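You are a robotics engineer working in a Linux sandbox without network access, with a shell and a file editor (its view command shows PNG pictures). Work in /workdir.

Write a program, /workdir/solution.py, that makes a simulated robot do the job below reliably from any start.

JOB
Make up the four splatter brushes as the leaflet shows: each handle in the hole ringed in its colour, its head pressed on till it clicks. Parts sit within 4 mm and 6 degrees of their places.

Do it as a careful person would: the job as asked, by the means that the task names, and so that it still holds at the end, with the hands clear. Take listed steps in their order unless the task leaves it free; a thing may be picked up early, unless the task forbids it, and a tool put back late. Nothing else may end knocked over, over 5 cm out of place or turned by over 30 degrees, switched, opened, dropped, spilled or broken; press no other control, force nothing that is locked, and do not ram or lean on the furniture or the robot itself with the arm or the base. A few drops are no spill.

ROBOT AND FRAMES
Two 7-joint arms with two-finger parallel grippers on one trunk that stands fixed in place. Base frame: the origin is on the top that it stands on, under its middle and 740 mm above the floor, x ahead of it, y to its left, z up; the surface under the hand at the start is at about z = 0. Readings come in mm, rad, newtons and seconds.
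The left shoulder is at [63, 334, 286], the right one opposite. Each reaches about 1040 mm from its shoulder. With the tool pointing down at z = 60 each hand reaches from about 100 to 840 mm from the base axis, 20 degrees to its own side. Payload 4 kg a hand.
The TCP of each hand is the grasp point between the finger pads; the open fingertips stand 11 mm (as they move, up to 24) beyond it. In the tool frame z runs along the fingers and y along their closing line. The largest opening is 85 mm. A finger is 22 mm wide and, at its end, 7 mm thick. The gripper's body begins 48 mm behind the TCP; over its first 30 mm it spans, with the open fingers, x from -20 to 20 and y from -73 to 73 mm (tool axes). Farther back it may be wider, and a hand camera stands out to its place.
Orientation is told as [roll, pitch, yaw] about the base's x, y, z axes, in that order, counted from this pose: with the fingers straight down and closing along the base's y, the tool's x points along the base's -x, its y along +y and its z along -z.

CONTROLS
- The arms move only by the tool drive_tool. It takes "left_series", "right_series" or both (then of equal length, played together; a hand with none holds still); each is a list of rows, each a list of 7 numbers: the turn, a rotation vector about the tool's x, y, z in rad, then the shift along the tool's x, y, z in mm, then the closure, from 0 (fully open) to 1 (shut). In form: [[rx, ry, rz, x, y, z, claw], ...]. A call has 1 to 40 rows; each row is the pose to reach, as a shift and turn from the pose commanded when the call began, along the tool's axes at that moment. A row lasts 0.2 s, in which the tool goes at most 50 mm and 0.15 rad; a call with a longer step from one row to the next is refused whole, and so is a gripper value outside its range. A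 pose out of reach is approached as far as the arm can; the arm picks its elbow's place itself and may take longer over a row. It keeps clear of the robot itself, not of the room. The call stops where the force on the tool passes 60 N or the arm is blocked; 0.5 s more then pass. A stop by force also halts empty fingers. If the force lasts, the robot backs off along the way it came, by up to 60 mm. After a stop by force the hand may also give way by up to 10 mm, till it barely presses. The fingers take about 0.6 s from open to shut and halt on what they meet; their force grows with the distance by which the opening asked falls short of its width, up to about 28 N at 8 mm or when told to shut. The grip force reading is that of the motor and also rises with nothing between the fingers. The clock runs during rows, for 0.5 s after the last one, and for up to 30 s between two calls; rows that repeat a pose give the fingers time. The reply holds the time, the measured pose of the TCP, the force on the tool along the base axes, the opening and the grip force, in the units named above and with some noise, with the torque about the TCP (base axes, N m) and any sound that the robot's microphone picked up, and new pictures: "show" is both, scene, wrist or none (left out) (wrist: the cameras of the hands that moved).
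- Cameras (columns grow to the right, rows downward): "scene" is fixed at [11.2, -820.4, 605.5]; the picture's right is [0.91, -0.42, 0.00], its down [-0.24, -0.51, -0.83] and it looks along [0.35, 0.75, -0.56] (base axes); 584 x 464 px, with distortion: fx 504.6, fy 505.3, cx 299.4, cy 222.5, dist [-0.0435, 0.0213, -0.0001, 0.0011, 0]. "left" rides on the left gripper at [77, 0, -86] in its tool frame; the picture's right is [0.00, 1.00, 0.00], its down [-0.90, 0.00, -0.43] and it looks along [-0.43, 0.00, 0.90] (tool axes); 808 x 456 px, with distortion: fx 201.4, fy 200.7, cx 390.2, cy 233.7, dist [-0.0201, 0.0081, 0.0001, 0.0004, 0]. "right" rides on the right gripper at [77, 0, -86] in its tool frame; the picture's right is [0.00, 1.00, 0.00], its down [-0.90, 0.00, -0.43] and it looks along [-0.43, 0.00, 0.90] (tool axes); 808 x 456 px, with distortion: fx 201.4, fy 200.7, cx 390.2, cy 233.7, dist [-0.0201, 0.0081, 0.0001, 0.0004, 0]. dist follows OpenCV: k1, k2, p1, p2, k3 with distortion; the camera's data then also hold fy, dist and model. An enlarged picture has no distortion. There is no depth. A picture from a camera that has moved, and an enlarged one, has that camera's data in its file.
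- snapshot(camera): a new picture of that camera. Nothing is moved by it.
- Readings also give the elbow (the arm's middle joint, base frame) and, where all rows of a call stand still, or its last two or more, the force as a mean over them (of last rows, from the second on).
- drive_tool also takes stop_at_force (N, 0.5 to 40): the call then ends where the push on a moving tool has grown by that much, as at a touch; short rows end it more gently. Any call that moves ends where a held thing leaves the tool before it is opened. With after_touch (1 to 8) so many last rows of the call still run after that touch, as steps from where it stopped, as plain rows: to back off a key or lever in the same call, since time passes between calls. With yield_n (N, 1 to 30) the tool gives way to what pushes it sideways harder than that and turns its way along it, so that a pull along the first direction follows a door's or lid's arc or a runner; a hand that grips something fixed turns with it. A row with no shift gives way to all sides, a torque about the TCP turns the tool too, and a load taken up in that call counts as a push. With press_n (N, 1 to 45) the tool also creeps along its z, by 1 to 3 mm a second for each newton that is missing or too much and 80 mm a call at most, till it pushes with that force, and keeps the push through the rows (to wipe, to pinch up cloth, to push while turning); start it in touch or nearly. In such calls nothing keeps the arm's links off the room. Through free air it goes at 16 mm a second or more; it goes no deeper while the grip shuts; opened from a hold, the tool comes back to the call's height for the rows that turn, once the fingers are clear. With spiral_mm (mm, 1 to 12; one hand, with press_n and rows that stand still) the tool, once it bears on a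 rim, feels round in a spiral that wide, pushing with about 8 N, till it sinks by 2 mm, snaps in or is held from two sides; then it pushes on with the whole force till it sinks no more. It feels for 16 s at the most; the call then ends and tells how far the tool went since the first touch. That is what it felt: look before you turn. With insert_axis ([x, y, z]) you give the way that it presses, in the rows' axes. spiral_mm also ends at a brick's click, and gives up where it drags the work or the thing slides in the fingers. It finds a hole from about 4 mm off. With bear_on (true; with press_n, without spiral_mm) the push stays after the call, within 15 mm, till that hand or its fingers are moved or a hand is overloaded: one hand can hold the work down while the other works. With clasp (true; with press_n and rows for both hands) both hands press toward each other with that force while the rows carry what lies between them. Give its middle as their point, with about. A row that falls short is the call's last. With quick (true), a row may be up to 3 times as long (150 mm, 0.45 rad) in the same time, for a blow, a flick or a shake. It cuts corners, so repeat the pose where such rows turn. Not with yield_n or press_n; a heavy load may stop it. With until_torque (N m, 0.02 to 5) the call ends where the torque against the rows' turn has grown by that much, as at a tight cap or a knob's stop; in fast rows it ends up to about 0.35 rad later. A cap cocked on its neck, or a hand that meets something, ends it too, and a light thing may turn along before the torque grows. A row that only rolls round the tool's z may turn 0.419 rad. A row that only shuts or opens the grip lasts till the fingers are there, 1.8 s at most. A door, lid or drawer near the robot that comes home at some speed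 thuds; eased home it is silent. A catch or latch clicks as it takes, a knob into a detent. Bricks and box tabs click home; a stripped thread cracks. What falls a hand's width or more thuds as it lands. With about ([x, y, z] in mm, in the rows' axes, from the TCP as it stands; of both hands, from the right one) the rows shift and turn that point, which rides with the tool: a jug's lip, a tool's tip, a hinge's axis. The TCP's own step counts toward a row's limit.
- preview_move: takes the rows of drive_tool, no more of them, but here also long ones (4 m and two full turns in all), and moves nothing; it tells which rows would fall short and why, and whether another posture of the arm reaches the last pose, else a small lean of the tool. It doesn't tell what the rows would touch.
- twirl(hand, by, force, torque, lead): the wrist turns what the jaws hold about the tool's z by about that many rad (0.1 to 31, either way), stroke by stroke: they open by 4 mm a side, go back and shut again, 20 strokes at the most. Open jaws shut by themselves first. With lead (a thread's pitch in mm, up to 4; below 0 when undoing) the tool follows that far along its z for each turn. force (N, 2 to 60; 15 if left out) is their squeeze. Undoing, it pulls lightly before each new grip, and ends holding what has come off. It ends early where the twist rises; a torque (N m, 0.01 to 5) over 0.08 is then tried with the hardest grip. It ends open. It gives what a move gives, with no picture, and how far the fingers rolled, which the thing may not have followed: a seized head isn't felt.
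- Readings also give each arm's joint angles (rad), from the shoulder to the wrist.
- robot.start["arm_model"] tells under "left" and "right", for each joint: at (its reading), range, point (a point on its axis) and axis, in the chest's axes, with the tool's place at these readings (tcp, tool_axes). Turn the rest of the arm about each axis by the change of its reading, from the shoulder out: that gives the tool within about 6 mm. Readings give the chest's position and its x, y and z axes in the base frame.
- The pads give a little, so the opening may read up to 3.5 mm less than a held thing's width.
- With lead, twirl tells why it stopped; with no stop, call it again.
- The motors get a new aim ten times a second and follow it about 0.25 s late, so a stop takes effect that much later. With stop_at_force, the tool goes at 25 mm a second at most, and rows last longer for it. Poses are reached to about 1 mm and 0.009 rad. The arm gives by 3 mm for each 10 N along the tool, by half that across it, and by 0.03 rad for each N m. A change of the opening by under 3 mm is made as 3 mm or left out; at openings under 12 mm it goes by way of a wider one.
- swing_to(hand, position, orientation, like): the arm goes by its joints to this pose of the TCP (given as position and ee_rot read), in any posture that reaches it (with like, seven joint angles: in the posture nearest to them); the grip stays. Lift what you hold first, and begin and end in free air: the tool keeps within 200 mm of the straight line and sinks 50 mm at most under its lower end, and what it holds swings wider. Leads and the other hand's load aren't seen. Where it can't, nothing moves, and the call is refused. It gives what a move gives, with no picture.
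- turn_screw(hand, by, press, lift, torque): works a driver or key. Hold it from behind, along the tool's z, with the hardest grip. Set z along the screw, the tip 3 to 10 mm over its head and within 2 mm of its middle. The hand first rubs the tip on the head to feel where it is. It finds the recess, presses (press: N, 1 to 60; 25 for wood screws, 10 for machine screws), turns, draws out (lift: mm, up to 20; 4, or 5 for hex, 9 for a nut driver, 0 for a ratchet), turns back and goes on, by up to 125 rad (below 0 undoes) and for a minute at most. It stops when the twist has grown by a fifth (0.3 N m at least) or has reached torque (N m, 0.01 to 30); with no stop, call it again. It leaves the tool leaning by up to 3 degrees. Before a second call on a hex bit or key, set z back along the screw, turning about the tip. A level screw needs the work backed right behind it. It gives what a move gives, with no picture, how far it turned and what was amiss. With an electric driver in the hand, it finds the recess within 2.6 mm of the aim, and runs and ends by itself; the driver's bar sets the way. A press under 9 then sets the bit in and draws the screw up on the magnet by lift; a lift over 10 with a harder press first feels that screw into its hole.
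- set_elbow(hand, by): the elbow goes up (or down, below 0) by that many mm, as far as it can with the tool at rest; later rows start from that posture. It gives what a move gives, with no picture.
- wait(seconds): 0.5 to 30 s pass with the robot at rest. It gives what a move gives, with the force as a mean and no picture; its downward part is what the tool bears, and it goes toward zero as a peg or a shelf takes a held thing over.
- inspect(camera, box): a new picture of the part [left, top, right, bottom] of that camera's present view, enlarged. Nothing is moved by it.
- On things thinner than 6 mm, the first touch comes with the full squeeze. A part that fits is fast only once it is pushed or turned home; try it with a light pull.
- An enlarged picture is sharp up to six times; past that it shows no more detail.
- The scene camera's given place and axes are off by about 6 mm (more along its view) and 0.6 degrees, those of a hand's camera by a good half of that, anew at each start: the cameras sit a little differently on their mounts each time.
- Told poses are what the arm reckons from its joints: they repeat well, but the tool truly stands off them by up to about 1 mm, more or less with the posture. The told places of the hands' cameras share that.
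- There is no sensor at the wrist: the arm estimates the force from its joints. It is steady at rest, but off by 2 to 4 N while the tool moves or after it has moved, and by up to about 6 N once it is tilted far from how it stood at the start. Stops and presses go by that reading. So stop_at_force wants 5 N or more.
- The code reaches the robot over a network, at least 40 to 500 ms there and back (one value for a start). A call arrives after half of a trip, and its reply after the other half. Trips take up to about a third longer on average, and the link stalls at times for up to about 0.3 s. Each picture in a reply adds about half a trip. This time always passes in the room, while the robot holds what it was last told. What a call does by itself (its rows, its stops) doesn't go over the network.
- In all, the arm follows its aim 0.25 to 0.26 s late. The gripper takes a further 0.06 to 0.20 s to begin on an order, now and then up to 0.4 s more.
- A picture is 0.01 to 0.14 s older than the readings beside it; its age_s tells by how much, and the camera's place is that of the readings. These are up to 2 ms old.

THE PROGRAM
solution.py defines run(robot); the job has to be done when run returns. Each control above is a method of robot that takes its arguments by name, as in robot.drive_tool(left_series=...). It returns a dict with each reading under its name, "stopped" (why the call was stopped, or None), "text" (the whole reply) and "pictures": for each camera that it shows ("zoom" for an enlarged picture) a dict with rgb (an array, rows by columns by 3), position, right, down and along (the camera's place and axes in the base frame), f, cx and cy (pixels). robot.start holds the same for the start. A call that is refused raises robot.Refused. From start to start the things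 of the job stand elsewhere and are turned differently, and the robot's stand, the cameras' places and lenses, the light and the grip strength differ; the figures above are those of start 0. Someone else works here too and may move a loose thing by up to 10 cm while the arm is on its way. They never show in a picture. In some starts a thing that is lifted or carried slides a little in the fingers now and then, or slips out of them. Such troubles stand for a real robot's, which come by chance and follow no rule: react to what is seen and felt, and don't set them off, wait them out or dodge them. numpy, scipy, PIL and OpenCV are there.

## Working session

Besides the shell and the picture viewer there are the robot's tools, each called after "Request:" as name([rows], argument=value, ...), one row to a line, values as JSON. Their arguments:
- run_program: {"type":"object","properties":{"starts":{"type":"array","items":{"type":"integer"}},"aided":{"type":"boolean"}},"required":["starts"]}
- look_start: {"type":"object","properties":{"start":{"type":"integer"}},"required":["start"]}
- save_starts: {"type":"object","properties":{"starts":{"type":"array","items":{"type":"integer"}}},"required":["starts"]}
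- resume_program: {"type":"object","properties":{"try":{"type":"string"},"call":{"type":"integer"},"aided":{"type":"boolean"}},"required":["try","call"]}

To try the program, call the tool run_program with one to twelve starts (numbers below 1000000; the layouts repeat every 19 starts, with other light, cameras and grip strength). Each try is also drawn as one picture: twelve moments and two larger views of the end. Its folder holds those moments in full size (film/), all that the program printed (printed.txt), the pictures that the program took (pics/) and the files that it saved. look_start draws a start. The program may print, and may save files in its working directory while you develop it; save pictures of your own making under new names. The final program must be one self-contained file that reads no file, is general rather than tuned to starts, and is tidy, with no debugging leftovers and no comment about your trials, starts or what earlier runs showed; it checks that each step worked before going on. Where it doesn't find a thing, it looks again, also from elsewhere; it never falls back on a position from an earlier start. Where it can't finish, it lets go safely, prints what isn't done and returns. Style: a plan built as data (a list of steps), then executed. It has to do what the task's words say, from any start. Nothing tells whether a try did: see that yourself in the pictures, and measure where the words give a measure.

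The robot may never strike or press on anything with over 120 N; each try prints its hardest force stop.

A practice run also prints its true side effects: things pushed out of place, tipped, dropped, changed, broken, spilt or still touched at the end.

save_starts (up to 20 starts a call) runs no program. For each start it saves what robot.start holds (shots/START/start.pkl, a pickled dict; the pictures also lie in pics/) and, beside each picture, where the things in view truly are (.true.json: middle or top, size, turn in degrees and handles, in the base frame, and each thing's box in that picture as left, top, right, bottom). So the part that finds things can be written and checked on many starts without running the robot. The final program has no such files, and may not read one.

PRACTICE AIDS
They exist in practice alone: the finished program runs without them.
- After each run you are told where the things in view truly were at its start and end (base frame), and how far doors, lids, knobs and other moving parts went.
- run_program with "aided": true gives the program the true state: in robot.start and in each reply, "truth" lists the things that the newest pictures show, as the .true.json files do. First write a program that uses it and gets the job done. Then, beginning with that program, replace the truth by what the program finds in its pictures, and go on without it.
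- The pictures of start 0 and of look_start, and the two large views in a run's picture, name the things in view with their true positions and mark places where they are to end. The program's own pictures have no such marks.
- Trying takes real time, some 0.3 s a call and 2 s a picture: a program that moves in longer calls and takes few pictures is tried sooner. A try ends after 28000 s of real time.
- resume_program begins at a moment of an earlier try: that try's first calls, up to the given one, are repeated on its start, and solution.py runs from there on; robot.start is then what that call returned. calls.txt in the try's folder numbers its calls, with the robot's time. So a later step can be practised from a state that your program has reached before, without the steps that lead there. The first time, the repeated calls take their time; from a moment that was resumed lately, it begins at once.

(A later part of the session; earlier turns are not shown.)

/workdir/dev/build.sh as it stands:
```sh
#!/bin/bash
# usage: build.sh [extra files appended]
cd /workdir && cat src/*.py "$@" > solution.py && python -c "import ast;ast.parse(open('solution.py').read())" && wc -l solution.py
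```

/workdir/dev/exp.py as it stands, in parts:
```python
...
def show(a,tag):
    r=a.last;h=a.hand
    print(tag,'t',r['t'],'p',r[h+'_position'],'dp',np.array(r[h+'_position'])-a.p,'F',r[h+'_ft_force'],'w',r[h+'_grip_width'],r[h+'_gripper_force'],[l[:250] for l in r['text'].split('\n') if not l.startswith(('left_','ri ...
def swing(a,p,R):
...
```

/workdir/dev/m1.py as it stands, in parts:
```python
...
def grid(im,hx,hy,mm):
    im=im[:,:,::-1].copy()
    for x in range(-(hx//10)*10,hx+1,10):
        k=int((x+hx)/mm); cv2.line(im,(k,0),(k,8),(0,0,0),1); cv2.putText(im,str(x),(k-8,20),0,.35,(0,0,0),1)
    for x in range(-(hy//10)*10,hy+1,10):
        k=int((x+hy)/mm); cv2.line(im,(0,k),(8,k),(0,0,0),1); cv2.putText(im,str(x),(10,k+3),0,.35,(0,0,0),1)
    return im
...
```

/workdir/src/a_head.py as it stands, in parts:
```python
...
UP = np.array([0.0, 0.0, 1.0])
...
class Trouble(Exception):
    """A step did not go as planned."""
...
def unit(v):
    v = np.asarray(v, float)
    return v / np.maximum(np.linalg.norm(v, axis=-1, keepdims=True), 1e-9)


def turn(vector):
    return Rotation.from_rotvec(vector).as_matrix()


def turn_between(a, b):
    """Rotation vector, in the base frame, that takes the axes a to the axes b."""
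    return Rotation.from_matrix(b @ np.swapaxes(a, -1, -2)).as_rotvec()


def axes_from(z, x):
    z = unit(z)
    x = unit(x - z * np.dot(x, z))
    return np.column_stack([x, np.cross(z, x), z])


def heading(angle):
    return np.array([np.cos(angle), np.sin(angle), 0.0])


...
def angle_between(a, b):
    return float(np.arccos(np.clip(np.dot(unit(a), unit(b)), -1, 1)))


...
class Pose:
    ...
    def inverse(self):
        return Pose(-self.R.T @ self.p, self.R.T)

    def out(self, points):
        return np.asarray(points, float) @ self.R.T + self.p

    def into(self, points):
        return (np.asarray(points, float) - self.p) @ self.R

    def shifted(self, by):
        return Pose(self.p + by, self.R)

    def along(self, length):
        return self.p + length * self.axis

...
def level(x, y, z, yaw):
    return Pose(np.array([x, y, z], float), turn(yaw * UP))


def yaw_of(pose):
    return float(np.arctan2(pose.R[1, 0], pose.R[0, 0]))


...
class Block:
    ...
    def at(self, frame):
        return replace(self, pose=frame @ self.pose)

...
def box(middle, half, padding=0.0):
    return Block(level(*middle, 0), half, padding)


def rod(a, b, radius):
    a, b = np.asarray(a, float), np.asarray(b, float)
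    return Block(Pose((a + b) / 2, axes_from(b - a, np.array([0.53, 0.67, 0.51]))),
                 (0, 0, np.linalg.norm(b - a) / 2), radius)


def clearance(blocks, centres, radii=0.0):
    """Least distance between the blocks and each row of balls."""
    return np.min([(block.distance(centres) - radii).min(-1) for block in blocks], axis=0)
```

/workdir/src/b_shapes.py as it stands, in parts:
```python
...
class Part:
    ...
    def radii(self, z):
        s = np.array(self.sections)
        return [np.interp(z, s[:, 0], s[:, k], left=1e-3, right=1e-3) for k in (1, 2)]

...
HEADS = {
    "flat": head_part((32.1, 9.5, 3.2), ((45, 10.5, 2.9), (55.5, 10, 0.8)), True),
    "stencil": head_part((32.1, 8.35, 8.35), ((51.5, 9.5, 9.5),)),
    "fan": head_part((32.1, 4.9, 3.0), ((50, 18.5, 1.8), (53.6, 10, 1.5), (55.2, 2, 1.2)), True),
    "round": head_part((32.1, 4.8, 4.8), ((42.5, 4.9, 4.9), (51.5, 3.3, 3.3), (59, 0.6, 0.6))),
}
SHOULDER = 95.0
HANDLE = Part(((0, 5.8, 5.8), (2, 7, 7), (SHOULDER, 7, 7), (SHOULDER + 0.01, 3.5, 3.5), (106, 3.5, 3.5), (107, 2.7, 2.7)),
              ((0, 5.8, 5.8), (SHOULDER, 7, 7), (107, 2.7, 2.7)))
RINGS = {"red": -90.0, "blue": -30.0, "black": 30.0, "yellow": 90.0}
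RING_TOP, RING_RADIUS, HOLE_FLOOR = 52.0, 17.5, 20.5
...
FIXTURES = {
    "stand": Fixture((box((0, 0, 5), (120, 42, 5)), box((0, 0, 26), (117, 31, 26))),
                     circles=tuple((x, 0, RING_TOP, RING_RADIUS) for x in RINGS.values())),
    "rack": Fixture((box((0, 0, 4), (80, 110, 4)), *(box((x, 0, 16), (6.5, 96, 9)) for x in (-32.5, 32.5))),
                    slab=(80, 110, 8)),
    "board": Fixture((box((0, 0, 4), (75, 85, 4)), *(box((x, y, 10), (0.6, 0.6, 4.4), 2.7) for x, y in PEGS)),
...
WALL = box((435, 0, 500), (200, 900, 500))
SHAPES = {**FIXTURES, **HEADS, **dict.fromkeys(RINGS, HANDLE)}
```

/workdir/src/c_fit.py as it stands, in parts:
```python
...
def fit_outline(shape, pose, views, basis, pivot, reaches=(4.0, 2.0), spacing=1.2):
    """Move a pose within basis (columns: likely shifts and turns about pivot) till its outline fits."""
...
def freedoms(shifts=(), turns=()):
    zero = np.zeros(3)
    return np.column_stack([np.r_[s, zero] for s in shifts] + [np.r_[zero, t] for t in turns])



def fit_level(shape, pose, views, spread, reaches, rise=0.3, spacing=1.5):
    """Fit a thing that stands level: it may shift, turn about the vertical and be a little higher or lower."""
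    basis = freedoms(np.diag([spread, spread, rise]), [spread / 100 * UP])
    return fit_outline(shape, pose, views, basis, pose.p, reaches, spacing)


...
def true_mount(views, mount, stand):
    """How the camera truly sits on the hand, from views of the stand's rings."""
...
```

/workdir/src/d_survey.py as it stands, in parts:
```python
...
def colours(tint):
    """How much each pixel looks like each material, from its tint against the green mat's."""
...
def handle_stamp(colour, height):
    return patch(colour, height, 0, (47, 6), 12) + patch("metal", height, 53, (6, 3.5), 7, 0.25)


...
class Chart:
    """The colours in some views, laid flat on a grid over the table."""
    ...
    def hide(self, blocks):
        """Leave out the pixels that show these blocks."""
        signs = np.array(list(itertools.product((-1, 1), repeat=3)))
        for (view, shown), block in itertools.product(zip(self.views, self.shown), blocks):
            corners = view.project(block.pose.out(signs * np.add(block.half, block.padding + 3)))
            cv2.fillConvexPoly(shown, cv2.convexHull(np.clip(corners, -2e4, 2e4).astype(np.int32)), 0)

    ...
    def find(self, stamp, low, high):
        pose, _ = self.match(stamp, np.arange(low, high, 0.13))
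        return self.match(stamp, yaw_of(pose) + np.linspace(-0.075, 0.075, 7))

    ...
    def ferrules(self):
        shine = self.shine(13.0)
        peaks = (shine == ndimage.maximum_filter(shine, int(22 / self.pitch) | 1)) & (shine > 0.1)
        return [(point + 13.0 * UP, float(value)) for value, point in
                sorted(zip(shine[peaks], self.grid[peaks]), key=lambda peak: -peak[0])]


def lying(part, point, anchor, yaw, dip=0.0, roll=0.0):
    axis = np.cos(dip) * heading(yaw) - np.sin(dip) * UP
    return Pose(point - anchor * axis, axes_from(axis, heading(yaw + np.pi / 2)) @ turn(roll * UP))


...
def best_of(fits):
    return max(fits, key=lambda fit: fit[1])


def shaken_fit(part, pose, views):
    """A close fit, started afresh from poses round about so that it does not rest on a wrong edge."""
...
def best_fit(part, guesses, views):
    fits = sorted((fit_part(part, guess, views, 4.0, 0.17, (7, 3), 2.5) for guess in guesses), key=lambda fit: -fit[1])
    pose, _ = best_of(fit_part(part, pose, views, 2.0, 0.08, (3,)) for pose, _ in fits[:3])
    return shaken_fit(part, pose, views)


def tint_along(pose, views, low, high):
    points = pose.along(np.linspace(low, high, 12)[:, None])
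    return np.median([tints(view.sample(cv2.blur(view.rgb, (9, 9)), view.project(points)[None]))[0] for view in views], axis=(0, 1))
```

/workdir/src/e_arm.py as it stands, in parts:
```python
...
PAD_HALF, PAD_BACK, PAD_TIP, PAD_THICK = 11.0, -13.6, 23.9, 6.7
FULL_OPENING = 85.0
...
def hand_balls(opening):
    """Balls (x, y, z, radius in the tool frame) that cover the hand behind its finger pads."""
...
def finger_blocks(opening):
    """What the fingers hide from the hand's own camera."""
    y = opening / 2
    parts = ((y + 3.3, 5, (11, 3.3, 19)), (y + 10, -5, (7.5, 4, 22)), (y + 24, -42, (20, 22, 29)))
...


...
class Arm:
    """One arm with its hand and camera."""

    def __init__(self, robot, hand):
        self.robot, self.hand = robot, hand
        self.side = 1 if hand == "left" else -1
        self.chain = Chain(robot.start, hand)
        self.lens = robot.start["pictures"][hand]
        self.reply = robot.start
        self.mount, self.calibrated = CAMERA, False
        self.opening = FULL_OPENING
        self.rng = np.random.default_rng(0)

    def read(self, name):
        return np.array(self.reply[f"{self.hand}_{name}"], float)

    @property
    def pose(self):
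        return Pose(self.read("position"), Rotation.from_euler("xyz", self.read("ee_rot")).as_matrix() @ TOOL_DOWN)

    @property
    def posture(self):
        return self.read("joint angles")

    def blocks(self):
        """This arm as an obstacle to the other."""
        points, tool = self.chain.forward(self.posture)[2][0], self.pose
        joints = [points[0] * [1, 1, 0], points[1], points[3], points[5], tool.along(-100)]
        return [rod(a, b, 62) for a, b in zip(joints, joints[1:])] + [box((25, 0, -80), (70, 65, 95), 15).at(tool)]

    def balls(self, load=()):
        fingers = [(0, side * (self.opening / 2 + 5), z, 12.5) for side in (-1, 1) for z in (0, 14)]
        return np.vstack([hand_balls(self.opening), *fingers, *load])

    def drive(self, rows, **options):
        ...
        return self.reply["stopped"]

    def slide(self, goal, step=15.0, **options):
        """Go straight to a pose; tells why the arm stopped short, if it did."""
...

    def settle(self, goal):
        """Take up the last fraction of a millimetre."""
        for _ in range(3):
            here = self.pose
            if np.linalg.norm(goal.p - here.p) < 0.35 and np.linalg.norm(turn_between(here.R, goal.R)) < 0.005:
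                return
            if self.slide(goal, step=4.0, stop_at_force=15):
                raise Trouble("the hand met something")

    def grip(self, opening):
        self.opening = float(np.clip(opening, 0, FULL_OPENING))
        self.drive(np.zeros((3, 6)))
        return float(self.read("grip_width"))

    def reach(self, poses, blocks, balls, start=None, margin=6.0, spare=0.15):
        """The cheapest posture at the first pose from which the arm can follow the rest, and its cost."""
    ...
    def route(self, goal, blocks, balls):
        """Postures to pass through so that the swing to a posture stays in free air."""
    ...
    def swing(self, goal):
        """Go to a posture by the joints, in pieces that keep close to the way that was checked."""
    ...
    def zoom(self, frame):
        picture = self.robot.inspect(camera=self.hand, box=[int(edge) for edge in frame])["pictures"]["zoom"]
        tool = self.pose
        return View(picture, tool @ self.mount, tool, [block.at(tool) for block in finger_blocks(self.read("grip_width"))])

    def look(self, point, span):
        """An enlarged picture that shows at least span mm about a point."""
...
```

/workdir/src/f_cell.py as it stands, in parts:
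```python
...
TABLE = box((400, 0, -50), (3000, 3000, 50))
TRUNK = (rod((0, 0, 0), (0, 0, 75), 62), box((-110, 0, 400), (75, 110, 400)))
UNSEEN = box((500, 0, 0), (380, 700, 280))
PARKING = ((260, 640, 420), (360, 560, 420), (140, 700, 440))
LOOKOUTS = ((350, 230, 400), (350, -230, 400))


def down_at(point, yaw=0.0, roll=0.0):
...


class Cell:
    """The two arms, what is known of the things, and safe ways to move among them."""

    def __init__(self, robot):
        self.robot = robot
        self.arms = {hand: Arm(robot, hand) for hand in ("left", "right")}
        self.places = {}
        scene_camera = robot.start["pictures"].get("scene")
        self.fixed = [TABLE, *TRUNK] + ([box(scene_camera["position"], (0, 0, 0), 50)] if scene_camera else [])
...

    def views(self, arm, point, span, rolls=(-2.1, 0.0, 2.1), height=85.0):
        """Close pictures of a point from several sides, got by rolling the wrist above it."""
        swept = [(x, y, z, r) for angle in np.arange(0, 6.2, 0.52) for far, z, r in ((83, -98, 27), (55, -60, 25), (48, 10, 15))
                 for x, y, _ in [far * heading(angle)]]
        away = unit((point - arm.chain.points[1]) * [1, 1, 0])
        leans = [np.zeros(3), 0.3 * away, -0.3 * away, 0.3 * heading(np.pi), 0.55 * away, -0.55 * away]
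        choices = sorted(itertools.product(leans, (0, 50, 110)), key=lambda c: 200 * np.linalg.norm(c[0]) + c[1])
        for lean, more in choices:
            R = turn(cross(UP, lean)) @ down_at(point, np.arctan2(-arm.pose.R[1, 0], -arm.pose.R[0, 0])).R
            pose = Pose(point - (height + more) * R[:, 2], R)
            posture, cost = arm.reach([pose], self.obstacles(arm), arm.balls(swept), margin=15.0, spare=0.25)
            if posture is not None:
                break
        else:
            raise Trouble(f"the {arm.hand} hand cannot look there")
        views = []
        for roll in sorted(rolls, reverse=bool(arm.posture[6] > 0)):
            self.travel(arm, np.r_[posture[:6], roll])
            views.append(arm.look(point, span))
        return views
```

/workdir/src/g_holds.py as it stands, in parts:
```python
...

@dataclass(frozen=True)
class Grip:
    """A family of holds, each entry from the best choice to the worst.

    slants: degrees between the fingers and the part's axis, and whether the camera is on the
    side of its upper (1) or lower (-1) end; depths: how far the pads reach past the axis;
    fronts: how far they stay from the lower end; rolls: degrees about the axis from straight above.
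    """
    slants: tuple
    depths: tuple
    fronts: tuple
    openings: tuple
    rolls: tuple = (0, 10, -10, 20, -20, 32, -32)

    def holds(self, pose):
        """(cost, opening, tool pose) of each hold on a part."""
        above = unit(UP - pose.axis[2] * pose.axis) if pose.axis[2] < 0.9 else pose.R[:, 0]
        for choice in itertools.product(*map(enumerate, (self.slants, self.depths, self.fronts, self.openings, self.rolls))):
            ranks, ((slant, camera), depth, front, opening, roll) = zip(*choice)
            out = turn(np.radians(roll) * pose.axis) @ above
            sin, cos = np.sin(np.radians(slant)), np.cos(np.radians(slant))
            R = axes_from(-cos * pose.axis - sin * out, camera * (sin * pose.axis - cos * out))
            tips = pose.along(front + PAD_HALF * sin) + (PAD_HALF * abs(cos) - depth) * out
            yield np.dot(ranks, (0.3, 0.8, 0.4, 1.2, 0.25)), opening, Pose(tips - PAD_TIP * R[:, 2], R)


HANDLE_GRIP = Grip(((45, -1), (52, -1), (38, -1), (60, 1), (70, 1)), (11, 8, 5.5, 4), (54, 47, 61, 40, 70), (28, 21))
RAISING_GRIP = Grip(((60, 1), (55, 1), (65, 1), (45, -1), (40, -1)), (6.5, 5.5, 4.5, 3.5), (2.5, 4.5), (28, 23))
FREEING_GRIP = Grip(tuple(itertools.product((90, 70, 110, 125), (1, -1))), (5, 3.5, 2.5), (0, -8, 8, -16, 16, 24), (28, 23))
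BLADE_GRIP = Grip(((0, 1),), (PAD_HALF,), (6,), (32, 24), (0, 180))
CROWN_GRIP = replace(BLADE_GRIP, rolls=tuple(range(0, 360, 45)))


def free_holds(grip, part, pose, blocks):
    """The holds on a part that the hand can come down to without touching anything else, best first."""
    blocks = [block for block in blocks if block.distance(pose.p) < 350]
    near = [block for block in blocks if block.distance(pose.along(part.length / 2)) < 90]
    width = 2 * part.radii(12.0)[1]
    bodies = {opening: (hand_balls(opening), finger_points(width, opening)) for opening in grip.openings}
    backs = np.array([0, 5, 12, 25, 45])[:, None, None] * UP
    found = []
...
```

View /workdir/view/m.png

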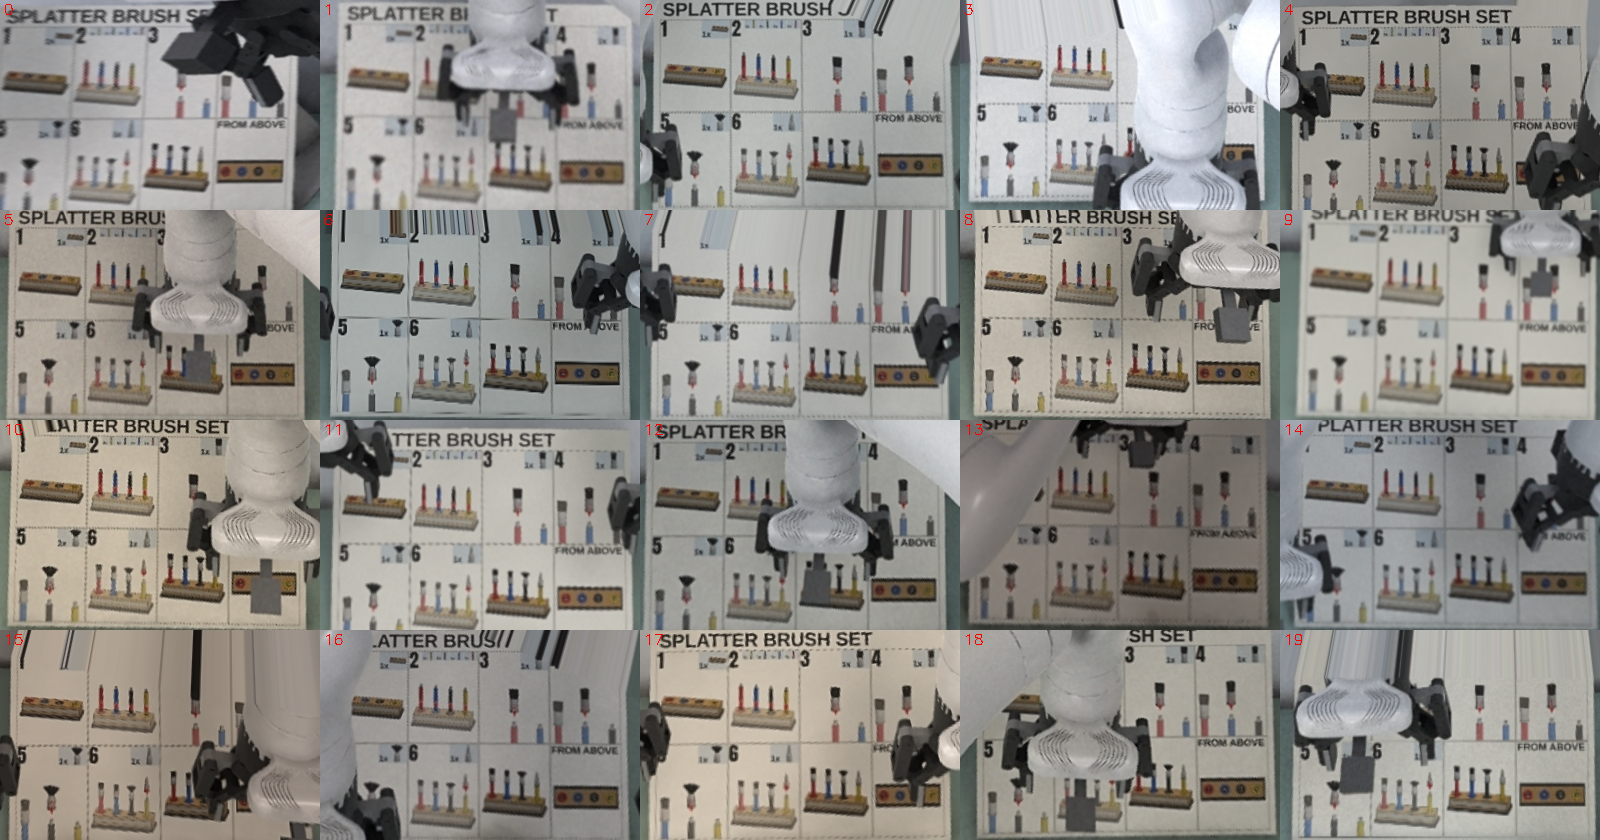

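```bash
cd /workdir && python - <<'E'
import re
def sub(f,a,b,c=1):
    s=open(f).read(); assert a in s,(f,a); open(f,'w').write(s.replace(a,b,c))
e='src/e_arm.py'
sub(e,'''        self.opening = FULL_OPENING
        self.rng''','''        self.mat = None
        self.opening = FULL_OPENING
        self.load, self.held = None, None
        self.rng''')
sub(e,'''    """One arm with its hand and camera."""
''','''    """One arm with its hand and camera; load names the part in the hand and held is its pose there."""
''')
sub(e,'''    def blocks(self):
        """This arm''','''    @property
    def width(self):
        return float(self.read("grip_width"))

    def blocks(self):
        """This arm''')
sub(e,'''    def balls(self, load=()):
        fingers = [(0, side * (self.opening / 2 + 5), z, 12.5) for side in (-1, 1) for z in (0, 14)]
        return np.vstack([hand_balls(self.opening), *fingers, *load])
''','''    def balls(self):
        fingers = [(0, side * (self.width / 2 + 5), z, 12.5) for side in (-1, 1) for z in (0, 14)]
        load = SHAPES[self.load].balls(self.held) if self.load else ()
        return np.vstack([hand_balls(self.width), *fingers, *load])
''')
sub(e,'''    def settle(self, goal):
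        """Take up the last fraction of a millimetre."""
        for _ in range(3):
            here = self.pose
            if np.linalg.norm(goal.p - here.p) < 0.35 and np.linalg.norm(turn_between(here.R, goal.R)) < 0.005:
                return
            if self.slide(goal, step=4.0, stop_at_force=15):
                raise Trouble("the hand met something")
''','''    def glide(self, goal):
        """Go straight to a pose through what should be free air, and take up the last fraction of a millimetre."""
        for _ in range(3):
            stopped = self.slide(goal, step=8.0, stop_at_force=12)
            if stopped:
                raise Trouble(f"the {self.hand} hand was stopped: {stopped}")
            if np.linalg.norm(goal.p - self.pose.p) < 0.4 and np.linalg.norm(turn_between(self.pose.R, goal.R)) < 0.006:
                return
        if np.linalg.norm(goal.p - self.pose.p) > 3:
            raise Trouble(f"the {self.hand} hand fell short")
''')
sub(e,'''        self.drive(np.zeros((3, 6)))
        return float(self.read("grip_width"))
''','''        self.drive(np.zeros((3, 6)))
''')
sub(e,'''finger_blocks(self.read("grip_width"))''','''finger_blocks(self.width)''')
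f='src/f_cell.py'
s=open(f).read()
i=s.index('class Cell:'); j=s.index('    def views(')
s=s[:i]+'''@dataclass(frozen=True)
class Way:
    """Poses for the tool to pass through in straight lines; the last is the one that matters."""
    poses: tuple
    cost: float = 0.0
    opening: float = FULL_OPENING


class Cell:
    """The two arms, what is known of the things, and safe ways to move among them."""

    def __init__(self, robot):
        self.arms = {hand: Arm(robot, hand) for hand in ("left", "right")}
        self.places = {}
        self.surveys = 0
        scene_camera = robot.start["pictures"].get("scene")
        self.fixed = [TABLE, *TRUNK] + ([box(scene_camera["position"], (0, 0, 0), 50)] if scene_camera else [])

    def other(self, arm):
        return self.arms["left" if arm.hand == "right" else "right"]

    def in_stand(self):
        """The parts that stand in the stand or on a handle there."""
        return [name for name, pose in self.places.items() if name not in FIXTURES and pose.axis[2] > 0.9
                and (np.abs(self.places["stand"].into(pose.p)[:2]) < (117, 31)).all()]

    def place_stand(self, stand):
        for name in self.in_stand():
            self.places[name] = stand @ self.places["stand"].inverse() @ self.places[name]
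        self.places["stand"] = stand

    def things(self, without=()):
        blocks = [block for name, pose in self.places.items() if name not in without
                  for block in SHAPES[name].blocks(pose)]
        return self.fixed + blocks + [WALL.at(self.places["leaflet"]) if "leaflet" in self.places else UNSEEN]

    def obstacles(self, arm, without=()):
        return self.things(without) + self.other(arm).blocks()

    def travel(self, arm, posture):
        for stop in arm.route(posture, self.obstacles(arm), arm.balls()):
            arm.swing(stop)

    def choose(self, arm, ways, without=(), margin=6.0):
        """The best way that the arm can follow, from some in order of their cost, and the posture to begin it in."""
        blocks, best = self.obstacles(arm, without), (np.inf, None, None)
        for way in itertools.islice(ways, 40):
            if way.cost + 0.6 < best[0]:
                posture, strain = arm.reach(way.poses, blocks, hand_balls(way.opening), margin=margin)
                best = min(best, (way.cost + 0.3 * strain, way, posture), key=lambda choice: choice[0])
        return best[1:]

    def go(self, arm, ways, without=(), margin=6.0):
        """Swing to the beginning of the best of some ways, and return that way."""
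        way, posture = self.choose(arm, ways, without, margin)
        if way is None:
            raise Trouble(f"the {arm.hand} hand cannot get there")
        self.travel(arm, posture)
        return way

    def park(self, arm):
        spots = [np.array(spot) * [1, arm.side, 1] for spot in PARKING]
        if min(np.linalg.norm(arm.pose.p - spot) for spot in spots) > 20:
            self.go(arm, [Way((down_at(spot, arm.side * 1.0),), 5.0 * rank) for rank, spot in enumerate(spots)])

'''+s[j:]
s=s.replace("arm.balls(swept), margin=15.0","np.vstack([arm.balls(), swept]), margin=15.0").replace("posture, cost = arm.reach([pose]","posture, _ = arm.reach([pose]")
s=s.replace('''        views = []
        for roll in sorted''','''        views = []
        for roll in sorted''').replace('''LOOKOUTS = ((350, 230, 400), (350, -230, 400))
''','')
open(f,'w').write(s)
E
cat > src/h_look.py <<'E'


# ---------------------------------------------------------------- looking for the things

LOOKOUTS = (((350, 230, 400), (350, -230, 400)),
            ((400, 330, 380), (330, 0, 420), (400, -330, 380)),
            ((310, 120, 440), (460, 380, 350), (460, -380, 350), (310, -120, 440)))
LEAST_MATCH = {"leaflet": 0.55, "stand": 0.18, "rack": 0.35, "board": 0.3}
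LEAST_FIT = 0.2


def label(name):
    return f"{name} handle" if name in RINGS else f"{name} head" if name in HEADS else name


def table_chart(cell, arm, views):
    """Note where the fixtures are; returns a chart that leaves out all but the loose parts and what they lie on."""
    def new_chart(*hidden):
        chart = Chart(views, np.arange(70, 700, 3.0), np.arange(-620, 560, 3.0))
        chart.hide([rod((60, y, 0), (60, y, 250), 48) for y in (-330, 330)])
        for name in hidden:
            chart.hide(SHAPES[name].blocks(cell.places[name]))
        return chart

    chart = new_chart()
    for name, low, high in (("leaflet", -0.6, 0.6), ("stand", 0, 2 * np.pi), ("rack", 0, np.pi), ("board", 0, np.pi)):
        pose, match = chart.find(STAMPS[name], low, high)
        if match < LEAST_MATCH[name]:
            raise Trouble(f"the {name} is not in view")
        if name != "leaflet":
            pose, _ = fit_level(SHAPES[name], pose, views, 5.0, (10, 4), spacing=2.5)
        note("fixture", name, match, pose)  #dbg
        if name == "stand" and name in cell.places:
            cell.place_stand(pose)
        cell.places[name] = pose
        chart.hide(SHAPES[name].blocks(pose))
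    arm.mat = chart.mat
    return new_chart("leaflet", *cell.in_stand())


def calibrate(cell, arm):
    middle = cell.places["stand"].out(RING_TOP * UP)
    views = cell.views(arm, middle, 250, height=75) + cell.views(arm, middle, 250, rolls=(-1.0, 1.2), height=200)
    arm.mount, stand = true_mount(views, arm.mount, cell.places["stand"])
    arm.calibrated = True
    cell.place_stand(stand)
    note("calibrated", "stand", 0, stand)  #dbg


def survey(cell, arm):
    """Look over the whole table, from other places each time, and return the chart of the loose parts."""
    cell.park(cell.other(arm))
    spots, views = LOOKOUTS[cell.surveys % len(LOOKOUTS)], []
    cell.surveys += arm.calibrated
    for spot in sorted(spots, key=lambda spot: spot[1] * np.sign(-arm.pose.p[1])):
        cell.go(arm, [Way((down_at(spot, 0, -arm.side * lean),), 20 * lean) for lean in (0, 0.3, 0.5)])
        views.append(arm.zoom([arm.lens["cx"] - 235, 0, arm.lens["cx"] + 235, 265]))
    if not arm.calibrated:
        table_chart(cell, arm, views)
        calibrate(cell, arm)
        for view in views:
            view.camera = view.tool @ arm.mount
    return table_chart(cell, arm, views)


def chart_about(arm, views, point, half, pitch):
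    steps = np.arange(-half, half, pitch)
    return Chart(views, point[0] + steps, point[1] + steps, arm.mat)


def handle_guess(chart, colour, heights):
    """The pose of a lying handle that best matches a chart, and how well."""
    (pose, match), height = max(((chart.find(handle_stamp(colour, height), 0, 2 * np.pi), height) for height in heights),
                                key=lambda found: found[0][1])
    return lying(HANDLE, pose.p + height * UP, SHOULDER / 2, yaw_of(pose)), match


def examine_handle(cell, arm, colour):
    """Look closely where a handle was last seen, and note its pose if it is there."""
    last = cell.places[colour]
    views = cell.views(arm, last.along(55), 140, rolls=(-1.0, 1.0))
    del cell.places[colour]
    guess, match = handle_guess(chart_about(arm, views, last.along(50), 85, 2.0), colour, (7, 16, 25, 40, 59))
    guesses = [lying(HANDLE, guess.along(SHOULDER / 2), SHOULDER / 2, np.arctan2(*guess.axis[1::-1]) + flip, dip)
               for flip in (0, np.pi) for dip in (0, -0.3, 0.3)]
    pose, fit = best_fit(HANDLE, [last] + guesses * (match > 0.4), views)
    coloured = colours(tint_along(pose, views, 45, 85) - arm.mat)[colour]
    note("examine", colour, (fit, match, coloured), pose)  #dbg
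    if fit > LEAST_FIT and coloured > 0.5:
        cell.places[colour] = pose
    return views


def examine_spot(cell, arm, spot):
    """Look closely at a spot of metal, and note which head it is and how it lies."""
    views = cell.views(arm, spot, 100)
    chart, fits = chart_about(arm, views, spot, 51, 1.5), {}
    shines = {height: chart.shine(height)[16:-16, 16:-16] for height in (9, 17, 33, 61)}
    height = max(shines, key=lambda height: shines[height].max())
    ferrule = chart.grid[16:-16, 16:-16].reshape(-1, 3)[shines[height].argmax()] + height * UP
    for name, part in HEADS.items():
        if name not in cell.in_stand():
            guesses = [lying(part, ferrule, 16, yaw, 0.15) for yaw in np.arange(12) * np.pi / 6]
            guesses += [level(*ferrule[:2], floor, yaw) for floor in (0, 8) for yaw in (0, np.pi / 2)]
            fits[name] = best_fit(part, guesses, views)
    name = max(fits, key=lambda name: fits[name][1])
    note("spot", name, (*[fit[1] for fit in fits.values()], *(tint_along(fits[name][0], views, 36, 45) - arm.mat)), fits[name][0])  #dbg
    if fits[name][1] > LEAST_FIT:
        cell.places[name] = fits[name][0]
    return views


def examine_head(cell, arm, name):
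    """Look closely where a head was last seen, and note its pose if it is there."""
    last = cell.places[name]
    if last.axis[2] > 0.9:
        views = cell.views(arm, last.along(25), 85)
        pose, fit = shaken_fit(HEADS[name], last, views)
        note("upright", name, fit, pose)  #dbg
        if fit > LEAST_FIT and pose.axis[2] > 0.99:
            cell.places[name] = pose
            return views
    del cell.places[name]
    return examine_spot(cell, arm, last.along(16))


def search(cell, arm, names):
    """Survey the table and note where those of these parts are that are not yet in the stand."""
    chart = survey(cell, arm)
    loose = [name for name in names if name not in cell.in_stand()]
    for name in loose:
        cell.places.pop(name, None)
        if name in RINGS:
            guess, match = handle_guess(chart, name, (25, 9))
            note("sighted", name, match, guess)  #dbg
            if match > 0.4:
                cell.places[name] = guess
    for spot, shine in chart.ferrules()[:7]:
        explained = any(np.linalg.norm(cell.places[name].along(16) - spot) < 25 for name in HEADS if name in cell.places)
        if shine > 0.25 and not explained and any(name in HEADS and name not in cell.places for name in loose):
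            examine_spot(cell, arm, spot)


def locate(cell, arm, name):
    """Make sure where a part is now."""
    cell.park(cell.other(arm))
    for searches in range(len(LOOKOUTS) + 1):
        if searches or not arm.calibrated or name not in cell.places:
            search(cell, arm, RINGS if name in RINGS else HEADS)
        if name in cell.places:
            (examine_handle if name in RINGS else examine_head)(cell, arm, name)
        if name in cell.places:
            return cell.places[name]
    raise Trouble(f"the {label(name)} is nowhere to be seen")
E
cat > src/i_work.py <<'E'


# ---------------------------------------------------------------- handling the parts

STAND_OFF, LIFT = 45.0, 60.0


def ways_to_take(cell, name, grip):
    for cost, opening, tool in free_holds(grip, SHAPES[name], cell.places[name], cell.things([name])):
        near = tool.shifted(-STAND_OFF * tool.axis)
        yield Way((near.shifted(40 * UP), near, tool), cost, opening)


def take(cell, arms, name, grip):
    """Shut one of these hands on a part; returns its arm, or None if neither can."""
    part, ways = SHAPES[name], list(ways_to_take(cell, name, grip))
    for arm in arms if ways else ():
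        if cell.choose(arm, ways, [name], 2.0)[0] is not None:
            break
    else:
        return None
    cell.park(cell.other(arm))
    way = cell.go(arm, ways, [name], 2.0)
    arm.opening = way.opening
    arm.glide(way.poses[1])
    last = cell.places[name]
    middle = last.along(part.length / 2)
    pose, fit = fit_outline(part, last, [arm.look(middle, 1.5 * part.length)],
                            freedoms(np.diag([1.0, 1.0, 0.3]), [0.02 * UP]), middle, (3.5,))
    note("pregrasp", name, (fit, way.cost, way.opening, *last.into(pose.p)), pose)  #dbg
    if fit < LEAST_FIT:
        raise Trouble(f"the {label(name)} is no longer where it was")
    arm.glide(pose @ last.inverse() @ way.poses[2])
    arm.grip(0)
    held = arm.pose.inverse() @ pose
    arm.load, arm.held = name, held.shifted([0, -held.along(12)[1], 0])
    del cell.places[name]
    note("shut", name, (arm.width, *arm.read("ft_force")), pose)  #dbg
    check_hold(arm)
    return arm


def check_hold(arm):
    if not -4.5 < arm.width - 2 * SHAPES[arm.load].radii(12.0)[1] < 3.5:
        raise Trouble(f"the {label(arm.load)} is not between the fingers")


def lift(arm):
    arm.glide(arm.pose.shifted(LIFT * UP))
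    check_hold(arm)


def gauge(arm, view):
    """Measure anew how the load sits in the fingers, where it may have slid or swivelled."""
    part, tool = SHAPES[arm.load], view.tool
    pivot = arm.held.along(arm.held.into([0, 0, PAD_TIP - 10])[2])
    x, y, z = tool.R.T
    basis = freedoms([1.5 * x, 0.3 * y, 1.5 * z], [0.01 * x, 0.05 * y, 0.01 * z])
    slips = [Pose(pivot - turn([0, swivel, 0]) @ pivot, turn([0, swivel, 0])) for swivel in (0.15, -0.15, 0.35, -0.35)]
    slips += [Pose(length * arm.held.axis, np.eye(3)) for length in (-10, -5, 5)]
    fits = [fit_outline(part, tool @ slip @ arm.held, [view], basis, tool.out(pivot), (4, 2))
            for slip in [level(0, 0, 0, 0)] + slips]
    pose, fit = best_of([(fits[0][0], fits[0][1] + 0.03)] + fits[1:])
    held = tool.inverse() @ pose
    note("gauge", arm.load, (*[f[1] for f in fits], *(held.p - arm.held.p), *np.degrees(turn_between(arm.held.R, held.R))), pose)  #dbg
    if fit < LEAST_FIT:
        raise Trouble(f"the {label(arm.load)} is not where it was in the fingers")
    arm.held = held


def ways_to_put(arm, targets):
    """Ways that bring the load straight down to each of some (cost, pose)."""
    for cost, target in targets:
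        tool = target @ arm.held.inverse()
        yield Way((tool.shifted((LIFT + 30) * UP), tool.shifted(45 * UP), tool), cost, arm.width)


def headings(point, count):
    return [level(*point, yaw) for yaw in np.arange(count) * 2 * np.pi / count]


def let_go(cell, arm, opening=32.0):
    """Open the fingers, note where the load was left and draw back."""
    name, pose = arm.load, arm.pose @ arm.held
    arm.grip(opening)
    arm.load, cell.places[name] = None, pose
    arm.glide(arm.pose.shifted(-STAND_OFF * arm.pose.axis))
    arm.opening = FULL_OPENING
    arm.glide(arm.pose.shifted(25 * UP))


def free_spots(cell, arm, room):
    """Places on the bare mat with this much room round them, the handiest first."""
    spots = np.array(list(itertools.product(range(250, 541, 20), range(-500, 401, 20), [10])), float)
    gap = clearance(cell.things()[1:], spots[:, None])
    span = np.linalg.norm((spots - arm.chain.points[1])[:, :2], axis=1)
    cost = np.linalg.norm(spots - arm.pose.p, axis=1) / 200 + np.abs(span - 450) / 150 + np.maximum(room + 30 - gap, 0) / 15
    chosen = []
    for k in np.argsort(cost):
        if gap[k] > room and all(np.linalg.norm(spots[k] - spot) > 70 for _, spot in chosen):
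            chosen.append((cost[k], spots[k] * [1, 1, 0]))
    return chosen[:5]


def set_down(cell, arm, targets):
    """Put the load on the mat in the best of some (cost, pose), feeling for the touch."""
    part = SHAPES[arm.load]
    way = cell.go(arm, ways_to_put(arm, targets), margin=2.0)
    target = way.poses[-1] @ arm.held
    check_hold(arm)
    gauge(arm, arm.look(arm.pose.out(arm.held.along(part.length / 2)), 1.6 * part.length))
    tool = upright_like(target, arm) @ arm.held.inverse()
    arm.glide(tool.shifted(16 * UP))
    stopped = arm.slide(tool.shifted(-4 * UP), step=1.5, stop_at_force=6)
    note("down", arm.load, (bool(stopped), arm.pose.p[2] - tool.p[2], *arm.read("ft_force")), arm.pose @ arm.held)  #dbg
    let_go(cell, arm)


def upright_like(target, arm):
    """The pose at a target's place and along its axis that takes the least turn of the load."""
    return Pose(target.p, axes_from(target.axis, (arm.pose @ arm.held).R[:, 0]))


def lay_down(cell, arm):
    """Lay the load on the mat, where it is easy to take again."""
    part, targets = SHAPES[arm.load], []
    above = unit(-UP + arm.held.axis[2] * arm.held.axis) if abs(arm.held.axis[2]) < 0.9 else np.array([1.0, 0, 0])
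    rolled = Pose(np.zeros(3), axes_from(UP, arm.held.R.T @ above)).inverse()
    for cost, spot in free_spots(cell, arm, part.length / 2 + 45):
        away = np.arctan2(*(spot - arm.chain.points[1])[1::-1])
        for swerve in (0, 0.6, -0.6, 1.3, -1.3):
            axis = heading(away + swerve)
            pose = Pose(spot + 9 * UP - part.length / 2 * axis, axes_from(axis, UP)) @ rolled
            targets.append((cost + abs(swerve), pose))
    set_down(cell, arm, sorted(targets, key=lambda target: target[0]))


def stand_up(cell, arm):
    set_down(cell, arm, [(cost, pose) for cost, spot in free_spots(cell, arm, 55) for pose in headings(spot, 8)])


def hover(arm, height, aim):
    """Hold the load a little above the pose that aim finds in a picture, till a new picture asks for no change."""
    for _ in range(4):
        check_hold(arm)
        now = arm.pose @ arm.held
        view = arm.look(now.along(0.2 * SHAPES[arm.load].length), 1.7 * SHAPES[arm.load].length)
        gauge(arm, view)
        tool = aim(view) @ arm.held.inverse()
        goal, here = tool.shifted(height * UP), arm.pose
        arm.glide(goal)
        note("hover", arm.load, (*(goal.p - here.p), *np.degrees(turn_between(here.R, goal.R))), arm.pose @ arm.held)  #dbg
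        if np.linalg.norm(goal.p - here.p) < 2.5 and np.linalg.norm(turn_between(here.R, goal.R)) < 0.04:
            break
    return tool


def seat(cell, colour, height=0.0):
    """The place of a handle in its hole, or of what is so much higher up on it."""
    return cell.places["stand"] @ level(RINGS[colour], 0, HOLE_FLOOR + height, 0)


def sits(cell, name, place):
    """Whether a part is well within its tolerance of a place."""
    pose = cell.places.get(name)
    if pose is None:
        return False
    off = place.into(pose.p)
    twist = np.arcsin(abs(pose.R[:, 0] @ place.R[:, 1])) * SHAPES[name].bladed
    return np.linalg.norm(off[:2]) < 3.5 and abs(off[2]) < 2.0 and angle_between(pose.axis, UP) < 0.08 and twist < 0.07


def insert_handle(cell, arm, colour):
    def aim(view):
        stand, fit = fit_level(FIXTURES["stand"], cell.places["stand"], [view], 1.5, (5, 2))
        note("ring", "stand", (fit, *cell.places["stand"].into(stand.p)), stand)  #dbg
        if fit < LEAST_FIT:
            raise Trouble("the stand is no longer where it was")
        cell.place_stand(stand)
        return upright_like(seat(cell, colour), arm)

    way = cell.go(arm, ways_to_put(arm, [(0, pose) for pose in headings(seat(cell, colour).p, 16)]), margin=2.0)
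    arm.glide(way.poses[1])
    for _ in range(3):
        tool = hover(arm, 45, aim)
        stopped = arm.slide(tool.shifted(-5 * UP), step=3.0, stop_at_force=10)
        note("insert", colour, (bool(stopped), arm.pose.p[2] - tool.p[2], *arm.read("ft_force")), arm.pose @ arm.held)  #dbg
        if arm.pose.p[2] < tool.p[2] + 5:
            return let_go(cell, arm)
        arm.slide(tool.shifted(45 * UP))
    raise Trouble(f"the {colour} handle does not go into its hole")


def mount_head(cell, arm, name, colour):
    """Bring the head in the hand down over the handle's spigot."""
    def aim(view):
        last = cell.places[colour]
        x, y, _ = np.eye(3)
        pose, fit = fit_outline(HANDLE, last, [view], freedoms([x, y, 0.2 * UP], [0.01 * x, 0.01 * y]), last.along(15), (4, 2))
        note("spigot", colour, (fit, *(pose.along(107) - last.along(107))), pose)  #dbg
        if fit < LEAST_FIT:
            raise Trouble(f"the {colour} handle is no longer where it was")
        cell.places[colour] = pose
        return Pose(pose.along(SHOULDER), target.R)

    place = seat(cell, colour, SHOULDER)
    count = 2 if HEADS[name].bladed else 8
    way = cell.go(arm, ways_to_put(arm, [(0, place @ pose) for pose in headings((0, 0, 0), count)]), margin=2.0)
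    target = way.poses[-1] @ arm.held
    arm.glide(way.poses[-1].shifted(32 * UP))
    for _ in range(3):
        tool = hover(arm, 32, aim)
        stopped = arm.slide(tool.shifted(-1 * UP), step=1.5, stop_at_force=7)
        note("mount", name, (bool(stopped), arm.pose.p[2] - tool.p[2], *arm.read("ft_force")), arm.pose @ arm.held)  #dbg
        print(arm.reply["text"])  #dbg
        if arm.pose.p[2] < tool.p[2] + 7:
            return tool
        arm.slide(tool.shifted(32 * UP))
    raise Trouble(f"the {name} head does not go onto its handle")


def press_home(cell, arm, tool):
    stopped = arm.slide(tool.shifted(-12 * UP), step=1.5, stop_at_force=30)
    note("press", arm.load, (bool(stopped), arm.pose.p[2] - tool.p[2], *arm.read("ft_force")), arm.pose @ arm.held)  #dbg
    print(arm.reply["text"], {k: v for k, v in arm.reply.items() if "sound" in k})  #dbg
    arm.slide(tool)
    let_go(cell, arm)


# ---------------------------------------------------------------- the job

def set_handle(cell, colour):
    arm = cell.arms["left"]
    locate(cell, arm, colour)
    if not sits(cell, colour, seat(cell, colour)):
        arm = take(cell, [arm], colour, HANDLE_GRIP)
        if arm is None:
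            raise Trouble(f"the {colour} handle cannot be gripped where it lies")
        lift(arm)
        insert_handle(cell, arm, colour)
        locate(cell, arm, colour)
    if not sits(cell, colour, seat(cell, colour)):
        raise Trouble(f"the {colour} handle does not sit in its hole")


def fit_head(cell, name, colour):
    right, left = cell.arms["right"], cell.arms["left"]
    for _ in range(4):
        if locate(cell, right, name).axis[2] > 0.9:
            break
        for grip, put in ((RAISING_GRIP, stand_up), (FREEING_GRIP, lay_down)):
            arm = take(cell, [right, left], name, grip)
            if arm is not None:
                lift(arm)
                put(cell, arm)
                break
        else:
            raise Trouble(f"the {name} head cannot be gripped where it lies")
    else:
        raise Trouble(f"the {name} head does not stay upright")
    arm = take(cell, [right], name, BLADE_GRIP if HEADS[name].bladed else CROWN_GRIP)
    if arm is None:
        raise Trouble(f"the {name} head cannot be gripped from above")
    lift(arm)
    press_home(cell, arm, mount_head(cell, arm, name, colour))
    locate(cell, arm, name)
    if not sits(cell, name, seat(cell, colour, SHOULDER)):
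        raise Trouble(f"the {name} head does not sit on its handle")


PLAN = [
    (set_handle, "red"),
    (set_handle, "blue"),
    (set_handle, "black"),
    (set_handle, "yellow"),
    (fit_head, "flat", "red"),
    (fit_head, "stencil", "blue"),
    (fit_head, "fan", "black"),
    (fit_head, "round", "yellow"),
]


def run(robot):
    robot = spy(robot)  #dbg
    cell = Cell(robot)
    for arm in cell.arms.values():
        arm.slide(arm.pose.shifted(max(380 - arm.pose.p[2], 0) * UP), step=40)
    for step, *details in PLAN:
        try:
            step(cell, *details)
        except Trouble as trouble:
            print("TROUBLE", trouble)
            break
    for arm in cell.arms.values():
        cell.park(arm)
E
cat > dev/trace.py <<'E'

import pickle, time, traceback
np.set_printoptions(precision=2, suppress=True, linewidth=200)
TRUE = {"brush stand": "stand", "handle board": "rack", "brush head board": "board", "brush leaflet": "leaflet"}
class Spy:
    def __init__(s, robot):
        s._r = robot; s.T = {}; s.start = robot.start; s.Refused = robot.Refused; s.n = 0; s.t = 0; s.pics = []; s.notes = []; s.see(robot.start)
    def see(s, r):
        for t in r.get("truth", []): s.T[TRUE.get(t["name"], t["name"].split()[0])] = t
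    def __getattr__(s, name):
        f = getattr(s._r, name)
        def call(**k):
            r = f(**k); s.n += 1; s.t = r.get("t", s.t); s.see(r); return r
        return call
def spy(robot):
    global SPY
    SPY = Spy(robot); return SPY
_zoom = Arm.zoom
def zoom(self, frame):
    v = _zoom(self, frame)
    SPY.pics.append(dict(n=SPY.n, hand=self.hand, png=cv2.imencode(".png", v.rgb.astype("u1")[:, :, ::-1])[1], f=v.f, cx=v.centre[0], cy=v.centre[1], w=self.width,
                         tool=(v.tool.p, v.tool.R), camera=(v.camera.p, v.camera.R), mat=self.mat, truth=dict(SPY.T)))
    return v
Arm.zoom = zoom
def note(tag, name, values, pose):
    SPY.notes.append(dict(tag=tag, name=name, values=values, pose=(pose.p, pose.R), pic=len(SPY.pics) - 1, n=SPY.n))
    t = SPY.T.get(name); s = ""
    c = pose.p if name in FIXTURES else pose.along(SHAPES[name].length / 2)
    if t is not None:
        s = "err %s" % np.round(c - t["centre"], 1)[:2 if name in FIXTURES else 3] + " true tilt %s yaw %s" % (t["tilt"], t["yaw"])
    print("[%d p%d %.0fs] %s %s" % (SPY.n, len(SPY.pics) - 1, SPY.t, tag, name), np.round(np.array(values, float), 2), "at", np.round(c, 1),
          "tilt %.1f yaw %.1f" % (np.degrees(angle_between(pose.axis, UP)), np.degrees(yaw_of(pose))), s)
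_run = run
def run(robot):
    try:
        _run(robot)
    except Exception:
        print(traceback.format_exc())
    pickle.dump(dict(pics=SPY.pics, notes=SPY.notes), open("data.pkl", "wb"))
    print("END", SPY.n, "calls", len(SPY.pics), "pics", SPY.t, "s; cpu %.0f" % time.process_time())
E
dev/build.sh dev/trace.py
```

```text
1462 solution.py
```

Request:
run_program(starts=[4], aided=true)

```text
start 4: the program ran to its end; ended at 95 s after 40 calls; force stops 0; side effects: handle red is still touched; picture: runs/017_start4/film.png
truly, at the start (base frame, mm): brush stand middle [387.0, 33.0, 26.0], turned 39.0 degrees; red brush handle middle [385.0, 298.0, 25.0], turned 168.0 degrees; blue brush handle middle [284.0, 321.0, 25.0], turned 168.0 degrees; black brush handle middle [436.0, 287.0, 25.0], turned 168.0 degrees; yellow brush handle middle [335.0, 310.0, 25.0], turned 168.0 degrees; flat brush head middle [311.0, -187.0, 15.0], turned 10.0 degrees; stencil brush head middle [427.0, -163.0, 14.0], turned 73.0 degrees; fan brush head middle [439.0, -311.0, 15.0], turned -139.0 degrees; round brush head middle [383.0, -204.0, 15.0], turned 113.0 degrees; handle board middle [359.0, 304.0, 13.0], turned -102.0 degrees; brush leaflet middle [640.0, 27.0, 133.0], turned -89.0 degrees; brush head board middle [377.0, -243.0, 9.0], turned -101.0 degrees
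truly, at the end (base frame, mm): brush stand middle [387.0, 33.0, 26.0], turned 39.0 degrees; red brush handle middle [258.0, 637.0, 398.0], turned 50.0 degrees; blue brush handle middle [284.0, 321.0, 25.0], turned 168.0 degrees; black brush handle middle [437.0, 287.0, 25.0], turned 168.0 degrees; yellow brush handle middle [335.0, 310.0, 25.0], turned 168.0 degrees; flat brush head middle [311.0, -187.0, 15.0], turned 10.0 degrees; stencil brush head middle [427.0, -163.0, 14.0], turned 73.0 degrees; fan brush head middle [439.0, -311.0, 15.0], turned -139.0 degrees; round brush head middle [383.0, -204.0, 15.0], turned 113.0 degrees
[9 p1 17s] fixture leaflet 0.87 at [541.  22.   0.] tilt 0.0 yaw 1.4 err [-99.  -5.] true tilt 0 yaw -89.0
[9 p1 17s] fixture stand 0.47 at [387.7  33.1   0. ] tilt 0.0 yaw 38.4 err [0.7 0.1] true tilt 0 yaw 39.0
[9 p1 17s] fixture rack 0.87 at [356.5 301.5   0.1] tilt 0.0 yaw 77.1 err [-2.5 -2.5] true tilt 0 yaw -102.0
[9 p1 17s] fixture board 0.77 at [ 372.  -243.4   -0. ] tilt 0.0 yaw 78.4 err [-5.  -0.4] true tilt 0 yaw -101.0
[20 p6 50s] calibrated stand 0.0 at [387.2  32.8   0. ] tilt 0.0 yaw 38.4 err [ 0.2 -0.2] true tilt 0 yaw 39.0
[20 p6 50s] fixture leaflet 0.89 at [541.  22.   0.] tilt 0.0 yaw 1.4 err [-99.  -5.] true tilt 0 yaw -89.0
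[20 p6 50s] fixture stand 0.5 at [387.8  32.   -0. ] tilt 0.0 yaw 38.6 err [ 0.8 -1. ] true tilt 0 yaw 39.0
[20 p6 50s] fixture rack 0.85 at [358.8 302.4  -0. ] tilt 0.0 yaw 77.2 err [-0.2 -1.6] true tilt 0 yaw -102.0
[20 p6 50s] fixture board 0.77 at [ 373.7 -243.2    0.1] tilt 0.0 yaw 78.5 err [-3.3 -0.2] true tilt 0 yaw -101.0
[20 p6 50s] sighted red 1.04 at [383.7 298.1  25. ] tilt 90.0 yaw -12.2 err [-1.3  0.1  0. ] true tilt 90 yaw 168.0
[20 p6 50s] sighted blue 1.04 at [284.6 322.2   9. ] tilt 90.0 yaw -13.9 err [  0.6   1.2 -16. ] true tilt 90 yaw 168.0
[20 p6 50s] sighted black 1.06 at [440.7 286.1   9. ] tilt 90.0 yaw -12.2 err [  4.7  -0.9 -16. ] true tilt 90 yaw 168.0
[20 p6 50s] sighted yellow 1.01 at [332.7 307.1  25. ] tilt 90.0 yaw -12.2 err [-2.3 -2.9  0. ] true tilt 90 yaw 168.0
[24 p8 66s] examine red [0.32 1.03 1.  ] at [385.3 298.6  24.5] tilt 89.2 yaw -12.3 err [ 0.3  0.6 -0.5] true tilt 90 yaw 168.0
[30 p9 79s] pregrasp red [ 0.36  0.4  28.   -0.56 -0.11 -0.04] at [385.1 298.7  24.4] tilt 89.2 yaw -11.9 err [ 0.1  0.7 -0.6] true tilt 90 yaw 168.0
[34 p9 85s] shut red [13.9  1.1 -2.8 -1.1] at [385.1 298.7  24.4] tilt 89.2 yaw -11.9 err [-0.9  0.7 -0.6] true tilt 90 yaw 168.0
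TROUBLE the swing was refused: it found no way there; nothing moved
END 39 calls 10 pics 94.8 s; cpu 13
```

```bash
cd /workdir && tail -12 runs/017_start4/calls.txt | cut -c1-420; ls runs/017_start4 runs/017_start4/pics | head -60
```

```text
28 78.2 s drive_tool
29 79.0 s drive_tool
30 79.1 s inspect
31 81.7 s drive_tool
32 82.5 s drive_tool
33 83.3 s drive_tool
34 84.7 s drive_tool
35 87.8 s drive_tool
36 88.6 s drive_tool
37 89.4 s drive_tool
38 92.3 s swing_to
39 94.8 s swing_to
runs/017_start4:
calls.txt
data.pkl
film
film.png
pics
printed.txt
solution.py

runs/017_start4/pics:
000_left.json
000_left.png
000_right.json
000_right.png
000_scene.json
000_scene.png
007_zoom.json
007_zoom.png
011_zoom.json
011_zoom.png
015_zoom.json
015_zoom.png
018_zoom.json
018_zoom.png
021_zoom.json
021_zoom.png
023_zoom.json
023_zoom.png
026_zoom.json
026_zoom.png
029_zoom.json
029_zoom.png
032_zoom.json
032_zoom.png
039_zoom.json
039_zoom.png
```

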